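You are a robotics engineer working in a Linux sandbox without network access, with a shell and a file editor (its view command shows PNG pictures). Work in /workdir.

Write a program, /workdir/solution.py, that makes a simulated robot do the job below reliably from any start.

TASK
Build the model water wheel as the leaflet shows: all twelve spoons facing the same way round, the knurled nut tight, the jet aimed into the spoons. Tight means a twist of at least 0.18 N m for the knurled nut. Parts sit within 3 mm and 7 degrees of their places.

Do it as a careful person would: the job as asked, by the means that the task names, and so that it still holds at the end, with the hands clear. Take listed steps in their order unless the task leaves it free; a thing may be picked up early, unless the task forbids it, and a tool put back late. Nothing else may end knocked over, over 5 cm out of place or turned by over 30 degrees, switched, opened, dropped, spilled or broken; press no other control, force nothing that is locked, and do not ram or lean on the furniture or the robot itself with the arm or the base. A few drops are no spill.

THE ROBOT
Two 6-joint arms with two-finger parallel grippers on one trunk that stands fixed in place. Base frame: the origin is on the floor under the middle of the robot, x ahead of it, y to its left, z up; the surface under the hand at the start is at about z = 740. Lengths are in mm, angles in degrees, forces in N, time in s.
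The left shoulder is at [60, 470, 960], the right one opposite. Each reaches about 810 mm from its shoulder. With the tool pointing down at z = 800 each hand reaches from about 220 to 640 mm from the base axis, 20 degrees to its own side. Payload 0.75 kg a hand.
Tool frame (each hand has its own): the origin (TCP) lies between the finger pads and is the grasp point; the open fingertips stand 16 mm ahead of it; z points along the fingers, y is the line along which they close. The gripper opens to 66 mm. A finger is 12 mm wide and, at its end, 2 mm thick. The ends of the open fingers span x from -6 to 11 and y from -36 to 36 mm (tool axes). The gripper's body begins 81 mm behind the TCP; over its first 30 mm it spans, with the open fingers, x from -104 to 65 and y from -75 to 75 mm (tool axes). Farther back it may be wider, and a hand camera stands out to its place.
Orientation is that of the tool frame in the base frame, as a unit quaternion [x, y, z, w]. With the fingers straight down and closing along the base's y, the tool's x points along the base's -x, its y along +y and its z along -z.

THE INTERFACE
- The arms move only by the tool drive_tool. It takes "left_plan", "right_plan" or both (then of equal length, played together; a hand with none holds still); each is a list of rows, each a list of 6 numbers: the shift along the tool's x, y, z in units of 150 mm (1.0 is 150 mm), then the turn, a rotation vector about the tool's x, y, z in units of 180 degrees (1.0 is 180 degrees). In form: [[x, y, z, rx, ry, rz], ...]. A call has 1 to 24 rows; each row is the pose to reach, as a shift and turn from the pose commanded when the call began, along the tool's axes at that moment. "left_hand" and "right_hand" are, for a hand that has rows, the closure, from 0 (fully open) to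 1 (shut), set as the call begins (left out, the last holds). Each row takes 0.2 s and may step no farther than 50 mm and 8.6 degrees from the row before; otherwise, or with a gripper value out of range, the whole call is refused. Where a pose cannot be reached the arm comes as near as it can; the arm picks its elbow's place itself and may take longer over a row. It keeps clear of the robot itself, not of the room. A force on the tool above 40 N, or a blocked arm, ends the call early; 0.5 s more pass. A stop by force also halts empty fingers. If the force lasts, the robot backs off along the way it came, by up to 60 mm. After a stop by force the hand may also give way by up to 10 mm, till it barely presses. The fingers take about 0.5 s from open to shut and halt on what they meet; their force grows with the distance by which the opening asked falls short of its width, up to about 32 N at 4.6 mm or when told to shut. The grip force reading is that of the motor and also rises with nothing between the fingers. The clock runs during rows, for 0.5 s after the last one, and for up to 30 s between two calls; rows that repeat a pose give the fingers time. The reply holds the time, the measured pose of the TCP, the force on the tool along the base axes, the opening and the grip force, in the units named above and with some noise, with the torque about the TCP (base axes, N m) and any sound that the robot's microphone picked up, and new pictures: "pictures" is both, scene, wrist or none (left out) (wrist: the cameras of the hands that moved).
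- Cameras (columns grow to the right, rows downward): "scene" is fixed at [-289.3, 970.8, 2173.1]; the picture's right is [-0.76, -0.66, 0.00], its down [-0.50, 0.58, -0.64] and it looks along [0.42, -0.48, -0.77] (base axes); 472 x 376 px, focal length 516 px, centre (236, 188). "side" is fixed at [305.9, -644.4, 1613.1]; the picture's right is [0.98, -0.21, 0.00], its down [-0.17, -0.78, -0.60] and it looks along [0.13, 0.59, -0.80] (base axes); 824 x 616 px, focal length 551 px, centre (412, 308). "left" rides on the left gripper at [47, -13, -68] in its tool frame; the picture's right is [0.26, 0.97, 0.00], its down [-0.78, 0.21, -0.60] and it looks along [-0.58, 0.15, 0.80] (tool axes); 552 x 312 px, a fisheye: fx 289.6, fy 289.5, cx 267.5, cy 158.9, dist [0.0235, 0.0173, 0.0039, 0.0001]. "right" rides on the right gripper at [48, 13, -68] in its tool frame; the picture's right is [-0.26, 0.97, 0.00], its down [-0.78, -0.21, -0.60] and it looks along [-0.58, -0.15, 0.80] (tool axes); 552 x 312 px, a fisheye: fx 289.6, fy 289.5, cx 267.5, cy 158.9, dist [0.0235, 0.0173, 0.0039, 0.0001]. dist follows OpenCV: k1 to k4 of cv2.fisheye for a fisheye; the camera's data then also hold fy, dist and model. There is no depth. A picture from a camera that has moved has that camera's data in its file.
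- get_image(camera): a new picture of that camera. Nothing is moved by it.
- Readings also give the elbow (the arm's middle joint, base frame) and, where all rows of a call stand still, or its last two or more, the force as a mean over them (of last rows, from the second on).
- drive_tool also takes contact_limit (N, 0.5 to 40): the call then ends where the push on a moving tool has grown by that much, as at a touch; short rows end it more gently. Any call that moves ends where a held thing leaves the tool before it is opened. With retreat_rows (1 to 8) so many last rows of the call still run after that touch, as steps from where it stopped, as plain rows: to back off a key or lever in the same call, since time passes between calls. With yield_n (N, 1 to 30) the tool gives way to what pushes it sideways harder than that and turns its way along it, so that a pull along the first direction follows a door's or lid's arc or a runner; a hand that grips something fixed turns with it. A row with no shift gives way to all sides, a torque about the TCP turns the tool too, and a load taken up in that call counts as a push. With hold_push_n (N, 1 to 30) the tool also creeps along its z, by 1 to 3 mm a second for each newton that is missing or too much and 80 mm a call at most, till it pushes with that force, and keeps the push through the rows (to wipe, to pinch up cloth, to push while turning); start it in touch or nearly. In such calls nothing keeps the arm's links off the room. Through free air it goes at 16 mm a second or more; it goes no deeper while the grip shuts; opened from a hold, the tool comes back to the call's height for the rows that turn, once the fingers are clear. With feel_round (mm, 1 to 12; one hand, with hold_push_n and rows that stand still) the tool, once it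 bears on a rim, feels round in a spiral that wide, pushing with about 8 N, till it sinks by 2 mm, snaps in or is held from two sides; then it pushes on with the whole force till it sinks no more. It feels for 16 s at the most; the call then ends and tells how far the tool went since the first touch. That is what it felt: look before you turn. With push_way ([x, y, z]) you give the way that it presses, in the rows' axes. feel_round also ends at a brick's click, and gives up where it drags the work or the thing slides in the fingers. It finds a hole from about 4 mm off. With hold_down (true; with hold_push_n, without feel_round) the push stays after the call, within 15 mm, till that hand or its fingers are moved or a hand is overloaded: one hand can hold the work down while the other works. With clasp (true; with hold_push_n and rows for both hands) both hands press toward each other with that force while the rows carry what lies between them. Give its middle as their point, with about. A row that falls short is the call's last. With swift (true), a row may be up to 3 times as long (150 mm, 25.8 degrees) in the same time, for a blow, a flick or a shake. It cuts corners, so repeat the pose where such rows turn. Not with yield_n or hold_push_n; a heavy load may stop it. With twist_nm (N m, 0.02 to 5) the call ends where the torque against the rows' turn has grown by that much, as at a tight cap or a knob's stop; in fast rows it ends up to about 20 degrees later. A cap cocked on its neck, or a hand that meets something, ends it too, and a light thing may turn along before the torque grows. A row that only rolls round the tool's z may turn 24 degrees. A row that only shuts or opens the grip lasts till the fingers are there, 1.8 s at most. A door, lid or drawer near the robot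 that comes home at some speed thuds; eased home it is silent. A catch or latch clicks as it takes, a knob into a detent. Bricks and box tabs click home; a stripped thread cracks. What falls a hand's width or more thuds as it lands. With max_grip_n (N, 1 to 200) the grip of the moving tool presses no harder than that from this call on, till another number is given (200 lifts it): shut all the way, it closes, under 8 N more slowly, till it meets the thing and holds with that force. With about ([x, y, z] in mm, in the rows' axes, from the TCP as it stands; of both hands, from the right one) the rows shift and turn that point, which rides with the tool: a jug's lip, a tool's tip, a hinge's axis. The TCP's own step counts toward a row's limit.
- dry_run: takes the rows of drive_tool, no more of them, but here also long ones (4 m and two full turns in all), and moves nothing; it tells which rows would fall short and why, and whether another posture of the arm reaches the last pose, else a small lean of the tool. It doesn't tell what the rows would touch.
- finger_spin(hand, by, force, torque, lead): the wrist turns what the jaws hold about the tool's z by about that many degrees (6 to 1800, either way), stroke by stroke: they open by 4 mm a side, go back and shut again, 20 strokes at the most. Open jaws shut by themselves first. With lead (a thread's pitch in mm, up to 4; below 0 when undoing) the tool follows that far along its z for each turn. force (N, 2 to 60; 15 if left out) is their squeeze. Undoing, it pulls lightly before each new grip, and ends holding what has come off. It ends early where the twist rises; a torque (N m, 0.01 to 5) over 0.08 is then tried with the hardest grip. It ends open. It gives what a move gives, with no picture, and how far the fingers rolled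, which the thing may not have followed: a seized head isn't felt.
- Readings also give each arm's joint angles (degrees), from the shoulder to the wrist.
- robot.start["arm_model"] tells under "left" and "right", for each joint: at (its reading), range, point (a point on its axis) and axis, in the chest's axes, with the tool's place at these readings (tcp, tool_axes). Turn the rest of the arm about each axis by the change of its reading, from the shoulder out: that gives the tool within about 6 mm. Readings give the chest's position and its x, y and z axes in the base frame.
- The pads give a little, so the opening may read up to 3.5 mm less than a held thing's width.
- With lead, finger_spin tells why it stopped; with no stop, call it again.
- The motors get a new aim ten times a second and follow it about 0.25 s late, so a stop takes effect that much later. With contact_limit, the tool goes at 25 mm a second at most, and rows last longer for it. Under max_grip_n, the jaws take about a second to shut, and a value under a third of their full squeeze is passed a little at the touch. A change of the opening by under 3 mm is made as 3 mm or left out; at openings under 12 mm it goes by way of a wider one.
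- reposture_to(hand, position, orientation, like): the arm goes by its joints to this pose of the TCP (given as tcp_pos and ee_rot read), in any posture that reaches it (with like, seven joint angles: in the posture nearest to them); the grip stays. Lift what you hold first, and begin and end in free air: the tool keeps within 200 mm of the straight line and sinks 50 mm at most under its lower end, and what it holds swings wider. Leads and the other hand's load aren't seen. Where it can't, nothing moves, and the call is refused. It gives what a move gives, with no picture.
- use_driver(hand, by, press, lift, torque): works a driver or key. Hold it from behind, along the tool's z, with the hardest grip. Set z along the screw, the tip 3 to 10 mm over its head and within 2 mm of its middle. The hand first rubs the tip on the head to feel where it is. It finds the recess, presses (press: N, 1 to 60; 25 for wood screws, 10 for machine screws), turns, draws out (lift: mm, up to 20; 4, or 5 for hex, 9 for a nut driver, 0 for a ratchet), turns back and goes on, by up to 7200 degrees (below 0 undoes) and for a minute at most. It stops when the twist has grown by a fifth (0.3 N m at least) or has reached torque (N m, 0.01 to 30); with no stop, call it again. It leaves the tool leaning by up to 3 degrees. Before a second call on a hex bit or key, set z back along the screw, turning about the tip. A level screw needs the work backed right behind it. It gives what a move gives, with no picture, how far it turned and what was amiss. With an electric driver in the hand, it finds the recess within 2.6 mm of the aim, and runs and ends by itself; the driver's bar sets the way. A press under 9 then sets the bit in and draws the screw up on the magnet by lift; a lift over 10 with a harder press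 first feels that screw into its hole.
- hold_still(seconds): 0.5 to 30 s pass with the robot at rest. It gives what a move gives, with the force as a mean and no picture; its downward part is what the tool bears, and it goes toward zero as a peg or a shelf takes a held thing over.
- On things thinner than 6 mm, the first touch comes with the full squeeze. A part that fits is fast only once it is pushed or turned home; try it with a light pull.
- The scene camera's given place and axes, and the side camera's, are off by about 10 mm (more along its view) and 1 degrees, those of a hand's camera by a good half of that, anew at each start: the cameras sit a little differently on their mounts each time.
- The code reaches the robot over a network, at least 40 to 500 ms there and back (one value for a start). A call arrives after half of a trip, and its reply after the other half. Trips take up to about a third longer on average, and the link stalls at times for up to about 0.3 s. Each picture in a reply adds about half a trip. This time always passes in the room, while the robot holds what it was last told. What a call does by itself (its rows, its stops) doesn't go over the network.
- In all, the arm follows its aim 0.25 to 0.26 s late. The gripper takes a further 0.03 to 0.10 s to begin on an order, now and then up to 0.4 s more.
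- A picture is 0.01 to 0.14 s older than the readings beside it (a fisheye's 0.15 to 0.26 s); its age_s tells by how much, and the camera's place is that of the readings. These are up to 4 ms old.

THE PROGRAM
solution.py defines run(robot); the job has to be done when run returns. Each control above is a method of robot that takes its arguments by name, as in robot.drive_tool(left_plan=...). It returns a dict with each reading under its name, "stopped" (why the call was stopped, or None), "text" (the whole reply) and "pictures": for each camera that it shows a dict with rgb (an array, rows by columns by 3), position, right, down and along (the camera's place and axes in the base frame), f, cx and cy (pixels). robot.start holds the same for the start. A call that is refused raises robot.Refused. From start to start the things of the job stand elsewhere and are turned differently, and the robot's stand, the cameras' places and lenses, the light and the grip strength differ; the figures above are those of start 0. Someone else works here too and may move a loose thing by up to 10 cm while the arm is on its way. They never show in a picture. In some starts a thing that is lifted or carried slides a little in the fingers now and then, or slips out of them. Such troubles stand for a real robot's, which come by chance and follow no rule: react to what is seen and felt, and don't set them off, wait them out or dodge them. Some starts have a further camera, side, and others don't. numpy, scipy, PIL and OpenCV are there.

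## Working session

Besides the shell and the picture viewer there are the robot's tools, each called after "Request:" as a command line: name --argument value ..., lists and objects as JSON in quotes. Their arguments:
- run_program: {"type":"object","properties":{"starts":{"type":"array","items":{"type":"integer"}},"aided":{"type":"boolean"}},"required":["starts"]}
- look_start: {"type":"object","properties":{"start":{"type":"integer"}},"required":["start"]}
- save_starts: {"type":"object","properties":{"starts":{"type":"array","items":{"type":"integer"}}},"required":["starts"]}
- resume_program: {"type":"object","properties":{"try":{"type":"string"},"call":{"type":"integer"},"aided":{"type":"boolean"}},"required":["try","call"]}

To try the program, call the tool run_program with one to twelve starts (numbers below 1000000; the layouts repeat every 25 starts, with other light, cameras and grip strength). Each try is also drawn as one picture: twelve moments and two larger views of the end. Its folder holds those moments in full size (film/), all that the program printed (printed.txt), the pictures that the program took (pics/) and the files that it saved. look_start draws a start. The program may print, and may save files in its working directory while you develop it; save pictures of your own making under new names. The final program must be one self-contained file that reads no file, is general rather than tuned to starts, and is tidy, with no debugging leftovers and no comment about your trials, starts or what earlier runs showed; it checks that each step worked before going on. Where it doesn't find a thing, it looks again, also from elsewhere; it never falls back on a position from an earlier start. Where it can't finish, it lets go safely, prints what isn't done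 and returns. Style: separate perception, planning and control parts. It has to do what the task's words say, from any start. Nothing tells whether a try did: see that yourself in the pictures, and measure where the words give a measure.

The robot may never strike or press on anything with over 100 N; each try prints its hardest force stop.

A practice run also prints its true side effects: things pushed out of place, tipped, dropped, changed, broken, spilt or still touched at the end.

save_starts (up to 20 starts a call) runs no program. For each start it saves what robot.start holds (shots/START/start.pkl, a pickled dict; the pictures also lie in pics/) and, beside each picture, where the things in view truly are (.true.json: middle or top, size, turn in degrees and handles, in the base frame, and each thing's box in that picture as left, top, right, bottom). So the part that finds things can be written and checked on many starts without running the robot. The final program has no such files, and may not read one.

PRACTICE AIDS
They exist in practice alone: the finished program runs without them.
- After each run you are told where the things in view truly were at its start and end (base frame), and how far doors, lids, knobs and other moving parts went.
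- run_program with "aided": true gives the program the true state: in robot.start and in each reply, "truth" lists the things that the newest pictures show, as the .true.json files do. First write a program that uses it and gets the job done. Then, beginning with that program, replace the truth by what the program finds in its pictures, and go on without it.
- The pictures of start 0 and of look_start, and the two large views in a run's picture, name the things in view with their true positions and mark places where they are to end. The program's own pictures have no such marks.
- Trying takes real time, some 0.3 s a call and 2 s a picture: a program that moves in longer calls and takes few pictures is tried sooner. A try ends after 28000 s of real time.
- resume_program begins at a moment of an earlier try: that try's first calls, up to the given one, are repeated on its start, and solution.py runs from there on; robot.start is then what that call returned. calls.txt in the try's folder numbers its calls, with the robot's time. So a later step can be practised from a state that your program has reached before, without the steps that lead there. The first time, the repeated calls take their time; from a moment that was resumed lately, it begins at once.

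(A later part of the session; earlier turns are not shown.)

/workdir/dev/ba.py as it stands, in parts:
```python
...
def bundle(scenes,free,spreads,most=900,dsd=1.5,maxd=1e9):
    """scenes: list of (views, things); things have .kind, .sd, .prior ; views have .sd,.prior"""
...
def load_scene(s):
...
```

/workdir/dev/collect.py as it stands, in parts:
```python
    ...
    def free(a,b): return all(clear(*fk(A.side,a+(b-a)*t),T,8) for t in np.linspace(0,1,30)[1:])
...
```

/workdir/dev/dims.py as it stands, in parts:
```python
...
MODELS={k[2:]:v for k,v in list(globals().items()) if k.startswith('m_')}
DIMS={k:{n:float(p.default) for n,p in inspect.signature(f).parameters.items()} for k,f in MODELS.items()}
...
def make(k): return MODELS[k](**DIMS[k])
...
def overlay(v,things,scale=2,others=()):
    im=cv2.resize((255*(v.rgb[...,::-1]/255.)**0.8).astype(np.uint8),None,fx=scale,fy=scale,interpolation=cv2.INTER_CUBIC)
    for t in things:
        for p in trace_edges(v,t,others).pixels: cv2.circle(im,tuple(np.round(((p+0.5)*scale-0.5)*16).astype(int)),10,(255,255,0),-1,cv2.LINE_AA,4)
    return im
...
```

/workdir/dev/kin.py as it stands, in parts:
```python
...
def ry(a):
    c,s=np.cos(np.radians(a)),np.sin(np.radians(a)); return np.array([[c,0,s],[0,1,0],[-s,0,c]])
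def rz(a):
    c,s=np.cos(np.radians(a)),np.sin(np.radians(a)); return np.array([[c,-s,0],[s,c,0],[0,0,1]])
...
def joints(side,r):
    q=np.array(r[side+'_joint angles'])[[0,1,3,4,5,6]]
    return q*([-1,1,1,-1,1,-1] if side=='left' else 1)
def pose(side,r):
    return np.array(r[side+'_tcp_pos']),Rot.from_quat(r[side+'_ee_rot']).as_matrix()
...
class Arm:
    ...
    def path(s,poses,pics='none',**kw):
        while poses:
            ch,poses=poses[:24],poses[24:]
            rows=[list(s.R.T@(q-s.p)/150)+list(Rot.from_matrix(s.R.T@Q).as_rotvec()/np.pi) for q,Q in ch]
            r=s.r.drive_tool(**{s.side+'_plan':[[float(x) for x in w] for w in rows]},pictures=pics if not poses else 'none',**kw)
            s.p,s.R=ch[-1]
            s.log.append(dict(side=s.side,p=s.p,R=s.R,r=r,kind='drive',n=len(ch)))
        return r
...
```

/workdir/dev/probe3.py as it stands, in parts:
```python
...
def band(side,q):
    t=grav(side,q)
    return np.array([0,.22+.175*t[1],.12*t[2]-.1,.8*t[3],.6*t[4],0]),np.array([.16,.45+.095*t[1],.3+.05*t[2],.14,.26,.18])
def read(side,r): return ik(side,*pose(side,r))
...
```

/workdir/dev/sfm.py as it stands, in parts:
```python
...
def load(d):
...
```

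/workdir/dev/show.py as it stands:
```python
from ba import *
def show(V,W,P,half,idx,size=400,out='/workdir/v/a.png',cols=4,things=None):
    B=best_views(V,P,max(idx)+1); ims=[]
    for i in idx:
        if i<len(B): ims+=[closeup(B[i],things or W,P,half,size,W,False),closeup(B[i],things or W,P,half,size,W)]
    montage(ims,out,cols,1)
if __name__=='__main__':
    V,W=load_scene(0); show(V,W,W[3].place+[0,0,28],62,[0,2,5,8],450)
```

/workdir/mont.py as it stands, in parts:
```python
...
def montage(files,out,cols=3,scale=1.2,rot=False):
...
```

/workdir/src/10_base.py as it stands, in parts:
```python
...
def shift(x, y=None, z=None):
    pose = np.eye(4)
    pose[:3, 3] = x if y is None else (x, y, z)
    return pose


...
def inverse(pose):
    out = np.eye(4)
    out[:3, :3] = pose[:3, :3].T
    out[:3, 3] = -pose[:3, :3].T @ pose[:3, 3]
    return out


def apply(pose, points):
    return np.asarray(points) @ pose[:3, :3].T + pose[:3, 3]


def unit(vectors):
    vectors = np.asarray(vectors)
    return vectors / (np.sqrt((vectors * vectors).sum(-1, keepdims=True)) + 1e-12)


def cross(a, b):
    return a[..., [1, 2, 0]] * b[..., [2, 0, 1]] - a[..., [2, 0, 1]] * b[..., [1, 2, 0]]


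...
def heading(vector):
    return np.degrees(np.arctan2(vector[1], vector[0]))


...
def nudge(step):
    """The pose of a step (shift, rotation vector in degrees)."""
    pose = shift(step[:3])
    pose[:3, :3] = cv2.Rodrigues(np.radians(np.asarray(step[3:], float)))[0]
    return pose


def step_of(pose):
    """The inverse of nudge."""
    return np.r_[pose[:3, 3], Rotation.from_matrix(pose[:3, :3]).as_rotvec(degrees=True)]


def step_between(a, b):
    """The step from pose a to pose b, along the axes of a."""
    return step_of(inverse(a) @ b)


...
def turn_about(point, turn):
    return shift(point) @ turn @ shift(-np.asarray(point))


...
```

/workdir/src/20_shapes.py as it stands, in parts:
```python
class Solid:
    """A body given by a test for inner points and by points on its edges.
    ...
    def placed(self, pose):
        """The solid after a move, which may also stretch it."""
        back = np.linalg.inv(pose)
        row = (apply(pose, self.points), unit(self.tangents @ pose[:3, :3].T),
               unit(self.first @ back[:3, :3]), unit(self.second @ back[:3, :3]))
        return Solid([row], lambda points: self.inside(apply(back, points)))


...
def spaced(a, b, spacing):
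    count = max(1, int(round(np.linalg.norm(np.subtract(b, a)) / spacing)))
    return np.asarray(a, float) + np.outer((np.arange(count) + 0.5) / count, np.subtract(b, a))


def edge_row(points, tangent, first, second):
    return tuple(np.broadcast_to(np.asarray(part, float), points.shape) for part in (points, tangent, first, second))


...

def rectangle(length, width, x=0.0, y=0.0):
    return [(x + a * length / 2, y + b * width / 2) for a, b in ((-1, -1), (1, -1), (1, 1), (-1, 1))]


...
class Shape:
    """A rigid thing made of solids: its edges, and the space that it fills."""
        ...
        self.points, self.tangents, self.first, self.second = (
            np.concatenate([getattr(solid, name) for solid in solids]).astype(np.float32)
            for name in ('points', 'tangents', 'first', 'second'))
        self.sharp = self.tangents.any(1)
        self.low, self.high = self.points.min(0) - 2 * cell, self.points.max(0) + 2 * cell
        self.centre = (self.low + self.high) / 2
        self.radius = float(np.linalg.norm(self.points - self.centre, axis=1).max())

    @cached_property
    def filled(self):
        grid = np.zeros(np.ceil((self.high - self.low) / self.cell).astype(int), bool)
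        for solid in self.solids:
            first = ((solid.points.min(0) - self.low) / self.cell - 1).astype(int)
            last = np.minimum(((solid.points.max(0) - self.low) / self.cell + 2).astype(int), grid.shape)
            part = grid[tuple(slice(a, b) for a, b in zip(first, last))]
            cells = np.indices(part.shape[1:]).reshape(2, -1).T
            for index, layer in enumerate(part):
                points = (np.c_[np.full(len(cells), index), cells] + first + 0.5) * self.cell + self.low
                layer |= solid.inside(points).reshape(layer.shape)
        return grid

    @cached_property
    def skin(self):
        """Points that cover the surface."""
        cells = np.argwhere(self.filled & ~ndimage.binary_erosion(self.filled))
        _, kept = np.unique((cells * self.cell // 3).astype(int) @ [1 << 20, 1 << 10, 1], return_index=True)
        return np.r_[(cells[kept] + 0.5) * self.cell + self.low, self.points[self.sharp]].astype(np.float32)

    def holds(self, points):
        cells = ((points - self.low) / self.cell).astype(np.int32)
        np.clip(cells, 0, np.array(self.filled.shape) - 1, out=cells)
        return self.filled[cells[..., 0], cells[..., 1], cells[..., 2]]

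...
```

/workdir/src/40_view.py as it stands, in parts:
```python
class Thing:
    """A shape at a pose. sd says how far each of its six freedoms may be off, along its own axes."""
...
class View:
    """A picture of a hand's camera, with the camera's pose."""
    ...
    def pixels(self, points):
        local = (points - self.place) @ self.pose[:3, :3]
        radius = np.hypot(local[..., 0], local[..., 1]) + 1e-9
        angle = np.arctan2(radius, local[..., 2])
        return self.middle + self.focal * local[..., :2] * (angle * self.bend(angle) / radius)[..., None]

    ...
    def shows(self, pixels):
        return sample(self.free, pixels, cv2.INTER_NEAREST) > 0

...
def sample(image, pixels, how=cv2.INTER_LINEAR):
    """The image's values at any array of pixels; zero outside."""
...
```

```bash
cd /workdir; export OMP_NUM_THREADS=1 OPENBLAS_NUM_THREADS=1
python3 - <<'E'
import sys; sys.path.insert(0,'dev')
from show import *
ims=[]
for s in(0,5,12):
    V,W=load_scene(s)
    X,Y=np.meshgrid(np.arange(950,150,-2.),np.arange(650,-650,-2.),indexing='ij'); P=np.stack([X,Y,X*0+742],-1)
    acc=np.zeros(X.shape+(3,));wt=np.zeros(X.shape)+1e-12
    for v in V:
        px=v.pixels(P); d=P-v.place; n=np.linalg.norm(d,axis=-1); w=v.shows(px)*(-d[...,2]/n)**8/n**0
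        acc+=sample(v.rgb,px)*w[...,None];wt+=w
    im=(acc/wt[...,None])[...,::-1].astype(np.uint8).copy()
    for x in range(200,1000,100): cv2.putText(im,str(x),(0,(950-x)//2+4),0,.4,(255,255,0))
    for y in range(-600,700,100): cv2.putText(im,str(y),((650-y)//2-12,10),0,.4,(255,255,0))
    ims.append(im)
montage(ims,'v/a.png',2,1.3)
E
```

```text
(no output)
```

View /workdir/v/a.png

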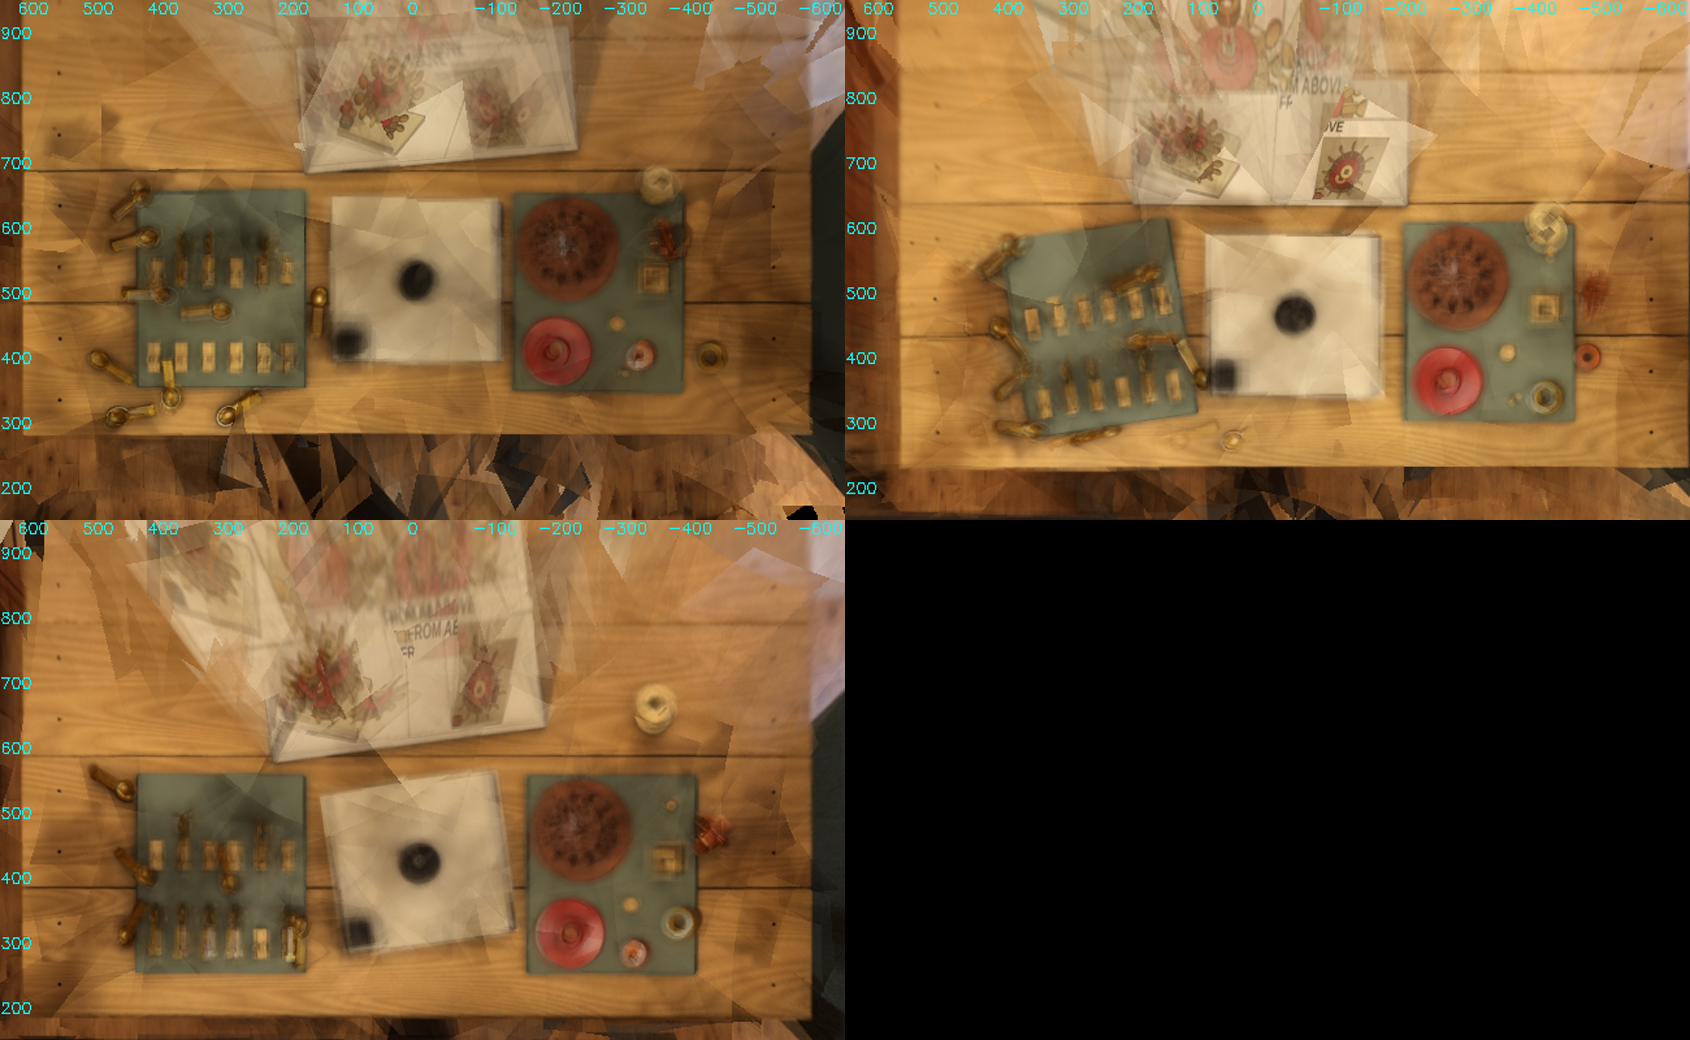

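```bash
cd /workdir; export OMP_NUM_THREADS=1 OPENBLAS_NUM_THREADS=1; python3 - <<'E'
s=open('src/20_shapes.py').read()
s=s.replace('''def rectangle(length''','''def loft(sections, spacing=2.5):
    """A body through rectangles (z, least x, most x, least y, most y), given by falling z."""
    sections = np.array(sections, float)
    loops = [np.array([(a, c, z), (b, c, z), (b, d, z), (a, d, z)]) for z, a, b, c, d in sections]
    rows = []
    for index, (upper, lower) in enumerate(zip(loops, loops[1:])):
        along = np.roll(upper, -1, 0) - upper
        normals = unit(cross(lower - upper, along))
        for k in range(4):
            rows.append(edge_row(spaced(upper[k], lower[k], spacing), unit(lower[k] - upper[k]), normals[k],
                                 normals[k - 1]))
            if index == 0:
                rows.append(edge_row(spaced(upper[k], upper[k] + along[k], spacing / 2), unit(along[k]), normals[k], UP))

    def inside(points):
        a, b, c, d = (np.interp(-points[:, 2], -sections[:, 0], bound) for bound in sections.T[1:])
        x, y, z = points.T
        return (x >= a) & (x <= b) & (y >= c) & (y <= d) & (z <= sections[0, 0]) & (z >= sections[-1, 0])
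    return Solid(rows, inside)


def rectangle(length''')
s=s.replace('''    def holds(self, points):''','''    @cached_property
    def field(self):
        """The distance to the surface (below zero inside), on a grid that reaches beyond the shape."""
        grid = np.pad(self.filled, int(np.ceil(FIELD_REACH / self.cell)))
        outside, inside = ndimage.distance_transform_edt(~grid), ndimage.distance_transform_edt(grid)
        return (np.where(grid, 0.5 - inside, outside - 0.5) * self.cell).astype(np.float32)

    def distances(self, points):
        """How far points are from the surface; FIELD_REACH at the most."""
        cells = (points - self.low) / self.cell + np.ceil(FIELD_REACH / self.cell) - 0.5
        near = ((cells > 0) & (cells < np.array(self.field.shape) - 1)).all(-1)
        out = np.full(near.shape, FIELD_REACH)
        out[near] = np.minimum(ndimage.map_coordinates(self.field, cells[near].T, order=1), FIELD_REACH)
        return out

    def holds(self, points):''')
s="FIELD_REACH = 15.0\n\n\n"+s
open('src/20_shapes.py','w').write(s)
E
cat > src/35_robot.py <<'E'
# ----------------------------------------------------------------------------------------------------------------
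# The robot
# ----------------------------------------------------------------------------------------------------------------

LEFT, RIGHT = 'left', 'right'
SHOULDERS = {LEFT: np.array([60.0, 470.0, 960.0]), RIGHT: np.array([60.0, -470.0, 960.0])}
ELBOW, FOREARM, HAND = np.array([60.0, 0.0, 300.0]), 300.0, 199.8
LEAST_JOINTS = np.array([-110.0, -85.0, 28.0, -125.0, 13.0, -173.0])
MOST_JOINTS = np.array([110.0, 66.0, 165.0, 125.0, 120.0, 173.0])
FULL_GAP = 66.0


def joint_frames(side, joints):
    """The frames of the six joints, each after its turn, and that of the tool."""
    frames = [shift(SHOULDERS[side]) @ rz(joints[0])]
    for link in (ry(joints[1]), shift(ELBOW) @ ry(joints[2]), shift(0, 0, FOREARM) @ rz(joints[3]), ry(joints[4]),
                 rz(joints[5]), shift(0, 0, HAND)):
        frames.append(frames[-1] @ link)
    return np.array(frames)


def joint_axes(frames):
    return frames[np.arange(6), :3, [2, 1, 1, 2, 1, 2]]


def tool_pose(side, joints):
    return joint_frames(side, joints)[-1]


def solve_joints(side, pose):
    """The joint angles for a pose of the tool, with the elbow up and the wrist bent down; None if it is too far."""
    wrist = pose[:3, 3] - HAND * pose[:3, 2] - SHOULDERS[side]
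    upper, crook = np.linalg.norm(ELBOW), np.arctan2(ELBOW[0], ELBOW[2])
    cosine = (wrist @ wrist - upper ** 2 - FOREARM ** 2) / (2 * upper * FOREARM)
    if abs(cosine) > 1:
        return None
    bend = np.arccos(cosine)
    lift = np.arctan2(np.hypot(*wrist[:2]), wrist[2]) - np.arctan2(FOREARM * np.sin(bend), upper + FOREARM * cosine)
    turn = (rz(heading(wrist)) @ ry(np.degrees(lift + bend))).T @ pose
    return np.degrees([np.arctan2(wrist[1], wrist[0]), lift - crook, bend + crook, np.arctan2(turn[1, 2], turn[0, 2]),
                       np.arccos(np.clip(turn[2, 2], -1, 1)), np.arctan2(turn[2, 1], -turn[2, 0])])


def joint_room(joints):
    """How far the joints are from the ends of the ranges that are used."""
    return -np.inf if joints is None else min((joints - LEAST_JOINTS).min(), (MOST_JOINTS - joints).min())


def weight_torques(side, joints):
    """The torques (N m) that the arm's own weight puts on its joints."""
    frames = joint_frames(side, joints)
    axes, torques = joint_axes(frames), np.zeros(6)
    for link, mass, centre in ((1, 0.8, ELBOW / 2), (2, 0.7, (0, 0, 170)), (4, 0.15, (0, 0, 45)),
                               (5, 0.65, (-12, 0, 100))):
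        levers = apply(frames[link], centre) - frames[:link + 1, :3, 3]
        torques[:link + 1] -= 9.81e-3 * mass * cross(axes[:link + 1], levers)[:, 2]
    return torques


def pointing(bearing, lean, roll):
    """The tool's orientation: down, leaning out along a bearing, and rolled about its own z."""
    return rz(bearing) @ ry(180 - lean) @ rz(roll)


def bearing_of(side, point):
    return heading(point - SHOULDERS[side])


FINGER_SECTIONS = np.array([(16, -4, 6, 0, 2), (-38, -22, 17.5, 5, 22), (-48, -27, 27.5, 5, 24.5), (-62, -30, 28, 5, 25),
                            (-81, -24, 24, 5, 25)])


def finger_poses(gap):
    """Where the two fingers are in the tool's frame; the second is the mirror image of the first."""
    return shift(0, gap / 2, 0), np.diag([1.0, -1.0, 1.0, 1.0]) @ shift(0, gap / 2, 0)
E
cat > dev/an8.py <<'E'
# full calibration from BA poses -> finger shape fit
from ba import *
import kin
exec(open('/workdir/src/35_robot.py').read())
from scipy.optimize import least_squares
def m_fingers(z0=16,a0=-4,b0=6,c0=0.01,d0=2,a1=-22,b1=17.5,c1=5,d1=22):
    f=loft([(z0,a0,b0,c0,d0),(-36,a1,b1,c1,d1)],2.0); return Shape([f.placed(p) for p in finger_poses(66)],0.5)
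MODELS['fingers']=m_fingers; DIMS['fingers']={n:float(p.default) for n,p in inspect.signature(m_fingers).parameters.items()}
SD=np.r_[0.8,0.8,0.8,2,2,1.5,4,4,4,.4,.4,.05,3,3,3,.6,.6,.6]
scenes=[]
for s in(0,5,12):
    V,W=load_scene(s)
    for side in(RIGHT,LEFT):
        U=[v for v in V if v.side==side]
        M=[inverse(v.tool)@v.read for v in U]; mount=M[0]@nudge(np.mean([step_between(M[0],m) for m in M],0))
        for src in('cam','tool'):
            Q=[solve_joints(side,v.tool if src=='tool' else v.read@inverse(mount)) for v in U]; F=[weight_torques(side,q)*[0,0,-.04,-.2,-.28,0] for q in Q]
            def res(x): 
                B=turn_about(SHOULDERS[side],nudge(x[6:12])); e=mount@nudge(x[12:])
                return np.r_[np.concatenate([step_between(B@tool_pose(side,q+x[:6]+f)@e@shift(0,0,150),v.pose@shift(0,0,150))/[.4,.4,.4,.12,.12,.12] for q,f,v in zip(Q,F,U)]),x/SD]
            o=least_squares(res,np.zeros(18),loss='soft_l1',max_nfev=8); r=o.fun[:-18].reshape(-1,6)*[.4,.4,.4,.12,.12,.12]
            print(s,side,src,'mad',1.48*np.median(np.abs(r),0))
        print('    ',o.x)
        c=pickle.load(open(f'/workdir/runs/005_start{s}/sfm.pkl','rb')); c=[v['c'] for v in c if v['side']==side][0]
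        v=View({**c,'rgb':np.mean([v.rgb for v in U],0).astype(np.uint8)},mount@nudge(o.x[12:])); v.free[[0,1,-2,-1]]=0; v.free[:,[0,1,-2,-1]]=0
        v.prior=v.pose; v.sd=None
        t=Thing(make('fingers'),np.eye(4),np.array([.3,.3,.3,.02,.02,.6]));t.kind='fingers';t.prior=t.pose; scenes.append(([v],[t]))
bundle(scenes,{'fingers':list(DIMS['fingers'])},[8,6,5,4,3,2,2,1.5,1.5],dsd=2)
for V,W in scenes: print(step_of(W[0].pose))
for V,W in scenes: V[0].rgb=(255*(V[0].rgb/255.)**.7).astype(np.uint8)
montage([overlay(V[0],W,1.5) for V,W in scenes[:4]],'/workdir/v/a.png',2,1)
E
python3 dev/an8.py
```

```text
0 right cam mad [0.84 0.81 0.39 0.16 0.09 0.11]
0 right tool mad [0.37 0.33 0.29 0.14 0.09 0.09]
     [ 0.23 -0.26  0.38 -0.24 -1.42 -1.4  -3.08 -0.35 -0.11 -0.13  0.08 -0.   -1.49  1.59  1.03 -0.98  0.14 -0.03]
0 left cam mad [1.25 1.34 1.07 0.3  0.21 0.19]
0 left tool mad [1.13 1.17 1.39 0.19 0.18 0.16]
     [ 0.6   0.65 -0.98 -1.83  1.99 -0.26  1.07  0.08 -0.13 -0.28  0.41  0.34  0.19 -0.23  0.2  -0.16  0.06 -0.48]
5 right cam mad [0.46 0.36 0.34 0.14 0.11 0.15]
5 right tool mad [0.81 0.73 0.4  0.17 0.17 0.24]
     [ 0.85 -0.61  0.4  -3.04 -1.05  2.11 -1.07  0.51 -0.3  -0.2   0.5   0.39  2.96 -1.82 -0.82  0.15  0.26 -0.33]
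5 left cam mad [0.56 0.72 0.72 0.16 0.21 0.12]
5 left tool mad [0.48 0.4  0.62 0.2  0.26 0.09]
     [-0.2  -0.53 -0.    0.45 -1.23  0.07 -5.07 -1.33 -2.36  0.35  0.32  0.13  0.91 -4.65 -3.95 -0.38  0.14 -0.2 ]
12 right cam mad [0.4  0.39 0.49 0.12 0.08 0.08]
12 right tool mad [0.62 0.96 0.81 0.17 0.13 0.08]
     [-0.33  0.62 -0.01  0.74 -0.06 -1.03  0.09 -0.08 -1.01  0.22  0.09 -0.01 -1.23 -0.73  1.5  -0.3   0.37  0.3 ]
12 left cam mad [2.31 1.68 1.9  0.35 0.27 0.24]
12 left tool mad [2.5  1.88 2.1  0.41 0.26 0.12]
     [ 0.13 -0.47 -0.13 -0.06  0.6  -1.86 -0.1  -0.17  0.29  0.1   0.08  0.   -0.73 -0.74 -1.01 -0.61  1.17 -0.64]
8 {'fingers': 0.419}
6 {'fingers': 0.437}
5 {'fingers': 0.451}
4 {'fingers': 0.461}
3 {'fingers': 0.49}
2 {'fingers': 0.555}
2 {'fingers': 0.567}
1.5 {'fingers': 0.572}
1.5 {'fingers': 0.572}
fingers {'z0': 13.79, 'a0': -0.57, 'b0': 9.1, 'c0': -0.28, 'd0': -1.26, 'a1': -18.38, 'b1': 18.57, 'c1': 4.64, 'd1': 21.59}
[ 0.08  0.34  0.36 -0.   -0.   -0.28]
[-0.08  0.22 -0.3  -0.    0.   -0.19]
[-0.26 -0.02  0.06  0.    0.   -0.42]
[ 0.06 -0.09  0.16 -0.   -0.    0.17]
[-0.25  0.1  -0.39  0.    0.   -0.35]
[ 0.45  0.17  0.1   0.   -0.   -1.28]
```

View /workdir/v/a.png

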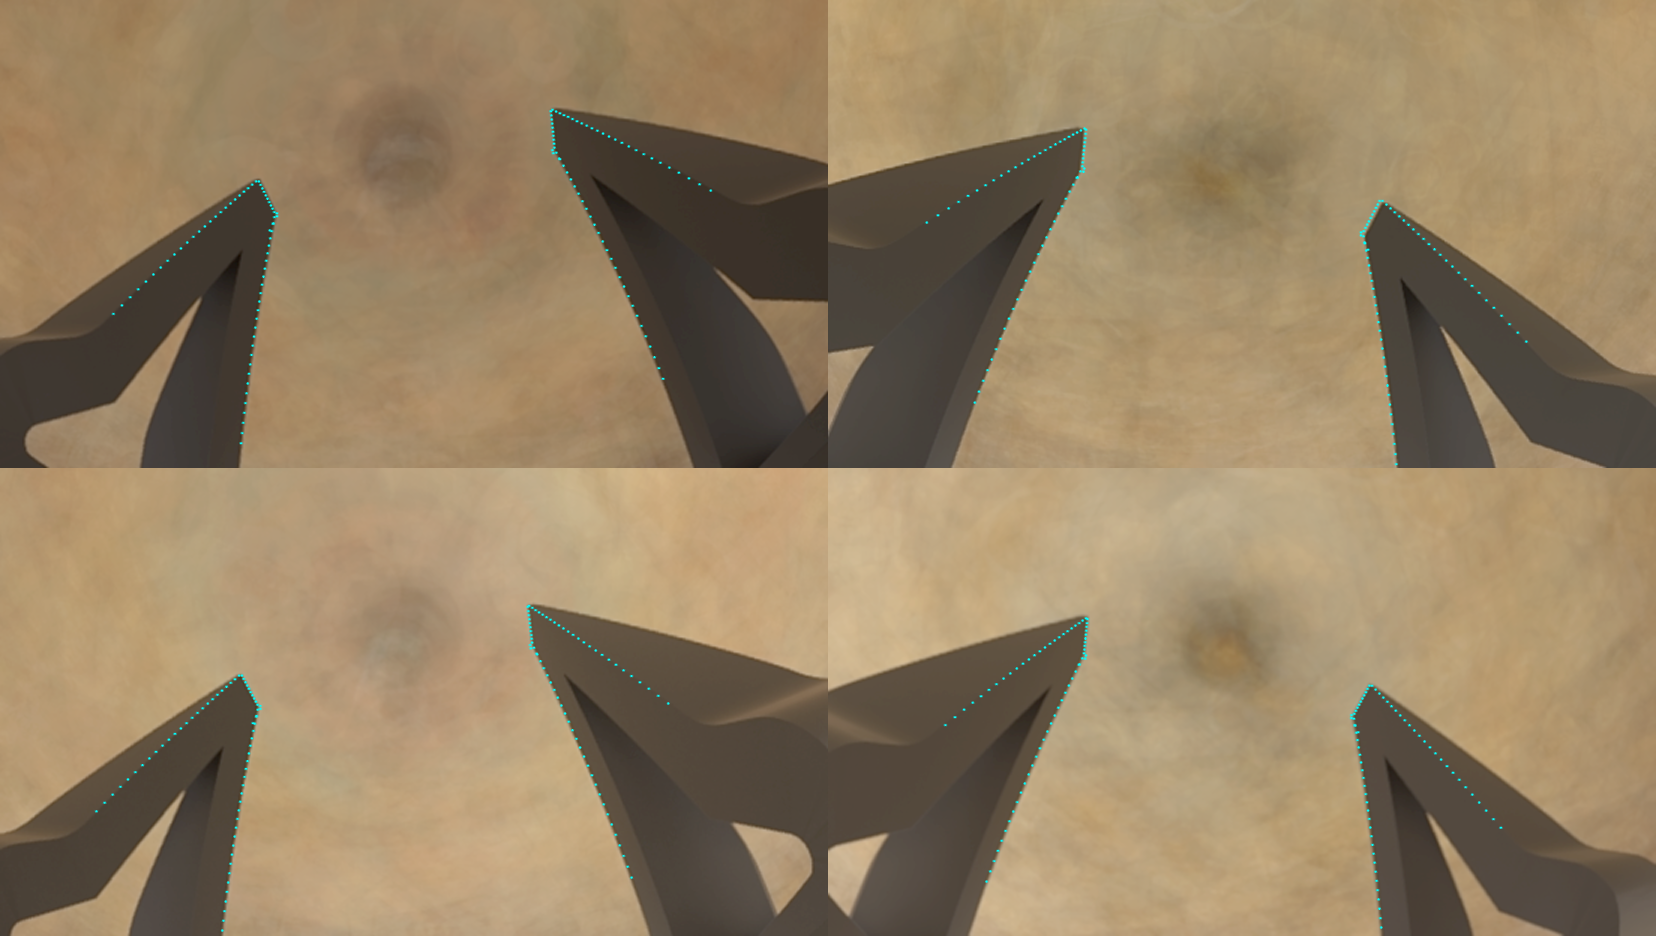

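```bash
cd /workdir; export OMP_NUM_THREADS=1 OPENBLAS_NUM_THREADS=1; python3 - <<'E'
import sys; sys.path.insert(0,'dev')
from ba import *
for s in(0,5,12):
  V,W=load_scene(s)
  for side in('right','left'):
    U=[v for v in V if v.side==side]
    im=np.mean([v.rgb[...,1] for v in U],0)
    rows=range(200,290); prof=[]
    c0=150 if side=='right' else 345
    pos=[]
    for r in rows:
        g=np.abs(np.diff(im[r,c0:c0+60])); k=g.argmax(); w=g[k-2:k+3]; pos.append(c0+k+.5+(w@np.arange(-2,3))/w.sum())
    pos=np.polyval(np.polyfit(rows,pos,2),rows)
    x=np.concatenate([np.arange(552)-p for p in pos])*(1 if side=='right' else -1); y=np.concatenate([im[r] for r in rows])
    b=np.round(x*2).astype(int); p=np.array([y[b==k].mean() for k in range(-9,10)])
    print(s,side,p.round(0))
    d=np.arange(-9,9)/2+.25
    out=[]
    for g in(0.01,.5,1,2.2):
        q=np.diff((p+(18 if g<.1 else 0))**g); m=q@d/q.sum(); out.append((round(m,2),round(float(q@(d-m)**3/q.sum()),2)))
    print('     centre,skew',[(float(a),b) for a,b in out])
E
```

```text
0 right [18. 19. 18. 18. 18. 16. 17. 22. 34. 50. 67. 78. 83. 84. 83. 83. 82. 82. 82.]
     centre,skew [(-0.15, 0.13), (-0.11, 0.01), (-0.01, -0.35), (0.19, -1.03)]
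0 left [ 26.  26.  26.  26.  25.  24.  23.  27.  41.  62.  88. 102. 104. 103. 102. 101. 102. 101. 102.]
     centre,skew [(-0.09, 0.64), (-0.05, 0.58), (0.02, 0.43), (0.18, 0.23)]Traceback (most recent call last):
  File "<stdin>", line 12, in <module>
ValueError: matmul: Input operand 1 has a mismatch in its core dimension 0, with gufunc signature (n?,k),(k,m?)->(n?,m?) (size 5 is different from 0)
```

```bash
cd /workdir; export OMP_NUM_THREADS=1 OPENBLAS_NUM_THREADS=1; python3 - <<'E'
s=open('dev/an8.py').read()
s=s.replace("o=least_squares(res,np.zeros(18),loss='soft_l1',max_nfev=8); r=o.fun[:-18]","o=irls(res); r=o.fun[:-18]")
s=s.replace("scenes=[]","""def irls(res):
    x=np.zeros(18); r=res(x); J=np.array([(res(x+d*1e-3)-r)/1e-3 for d in np.eye(18)]).T; w=np.ones(len(r))
    for i in range(12):
        x=x-np.linalg.lstsq(J*w[:,None],r*w,rcond=None)[0]; r=res(x); w[:-18]=np.repeat(1/np.sqrt(1+(r[:-18].reshape(-1,6)**2).sum(1)/8),6)
    return namedtuple('o','x fun')(x,r)
scenes=[]""")
s=s.replace("a0=-4,b0=6,c0=0.01,d0=2,a1=-22,b1=17.5,c1=5,d1=22","a0=-2,b0=8,c0=0.01,t0=1,a1=-20,b1=18.5,c1=5,d1=24").replace("(z0,a0,b0,c0,d0)","(z0,a0,b0,c0,c0+abs(t0))")
open('dev/an8.py','w').write(s)
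E
python3 dev/an8.py
```

```text
0 right cam mad [0.25 0.29 0.2  0.08 0.06 0.08]
0 right tool mad [0.2  0.2  0.17 0.13 0.09 0.08]
     [ 0.06  0.04  0.05 -0.22 -1.33 -1.5  -4.72  0.32 -0.43 -0.08 -0.    0.   -1.66  1.98  0.62 -0.97  0.17 -0.1 ]
0 left cam mad [0.33 0.39 0.37 0.12 0.1  0.1 ]
0 left tool mad [0.26 0.35 0.51 0.16 0.11 0.11]
     [ 0.63 -0.48 -0.25 -1.92  2.33 -0.78  5.8   1.74 -3.15 -0.16  0.53  0.    0.18 -1.59  1.97 -0.3  -0.13 -0.26]
5 right cam mad [0.28 0.25 0.3  0.08 0.08 0.06]
5 right tool mad [0.21 0.19 0.27 0.1  0.1  0.07]
     [ 0.93 -0.45 -0.13 -3.11 -0.74  1.27 -3.91  2.51 -1.57 -0.23  0.49  0.    3.9  -2.33 -0.96  0.07 -0.14 -0.02]
5 left cam mad [0.46 0.43 0.61 0.14 0.19 0.1 ]
5 left tool mad [0.48 0.35 0.58 0.16 0.25 0.1 ]
     [-0.05 -0.29 -0.08  0.45 -1.2  -0.14 -5.25 -1.3  -2.62  0.19  0.19 -0.    0.99 -4.62 -4.16 -0.37  0.08 -0.01]
12 right cam mad [0.17 0.2  0.25 0.1  0.08 0.05]
12 right tool mad [0.22 0.21 0.29 0.08 0.08 0.07]
     [-0.38 -0.13 -0.19  0.9   0.56 -1.06 -0.21  0.07 -1.02 -0.06  0.22 -0.   -1.76 -3.53  5.44 -0.39  0.48  0.22]
12 left cam mad [0.32 0.28 0.36 0.13 0.14 0.09]
12 left tool mad [0.32 0.28 0.36 0.13 0.14 0.11]
     [-0.14 -0.38 -0.2   0.22  0.44 -3.13  0.71  0.78 -1.89  0.1   0.43 -0.   -2.25 -0.6  -5.89 -0.9   0.76  0.04]
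8 {'fingers': 0.621}
6 {'fingers': 0.647}
5 {'fingers': 0.658}
4 {'fingers': 0.671}
3 {'fingers': 0.688}
2 {'fingers': 0.736}
2 {'fingers': 0.747}
1.5 {'fingers': 0.748}
1.5 {'fingers': 0.75}
fingers {'z0': 15.14, 'a0': -1.43, 'b0': 8.59, 'c0': 0.16, 't0': -1.23, 'a1': -20.1, 'b1': 18.42, 'c1': 5.4, 'd1': 25.01}
[-0.05  0.14  0.01  0.    0.   -0.11]
[-0.01  0.14  0.09 -0.   -0.    0.15]
[-0.05  0.12 -0.09  0.    0.   -0.  ]
[-0.03  0.06 -0.09 -0.    0.    0.4 ]
[ 0.05  0.12 -0.06  0.   -0.    0.13]
[ 0.1   0.11  0.13  0.   -0.   -0.71]
```

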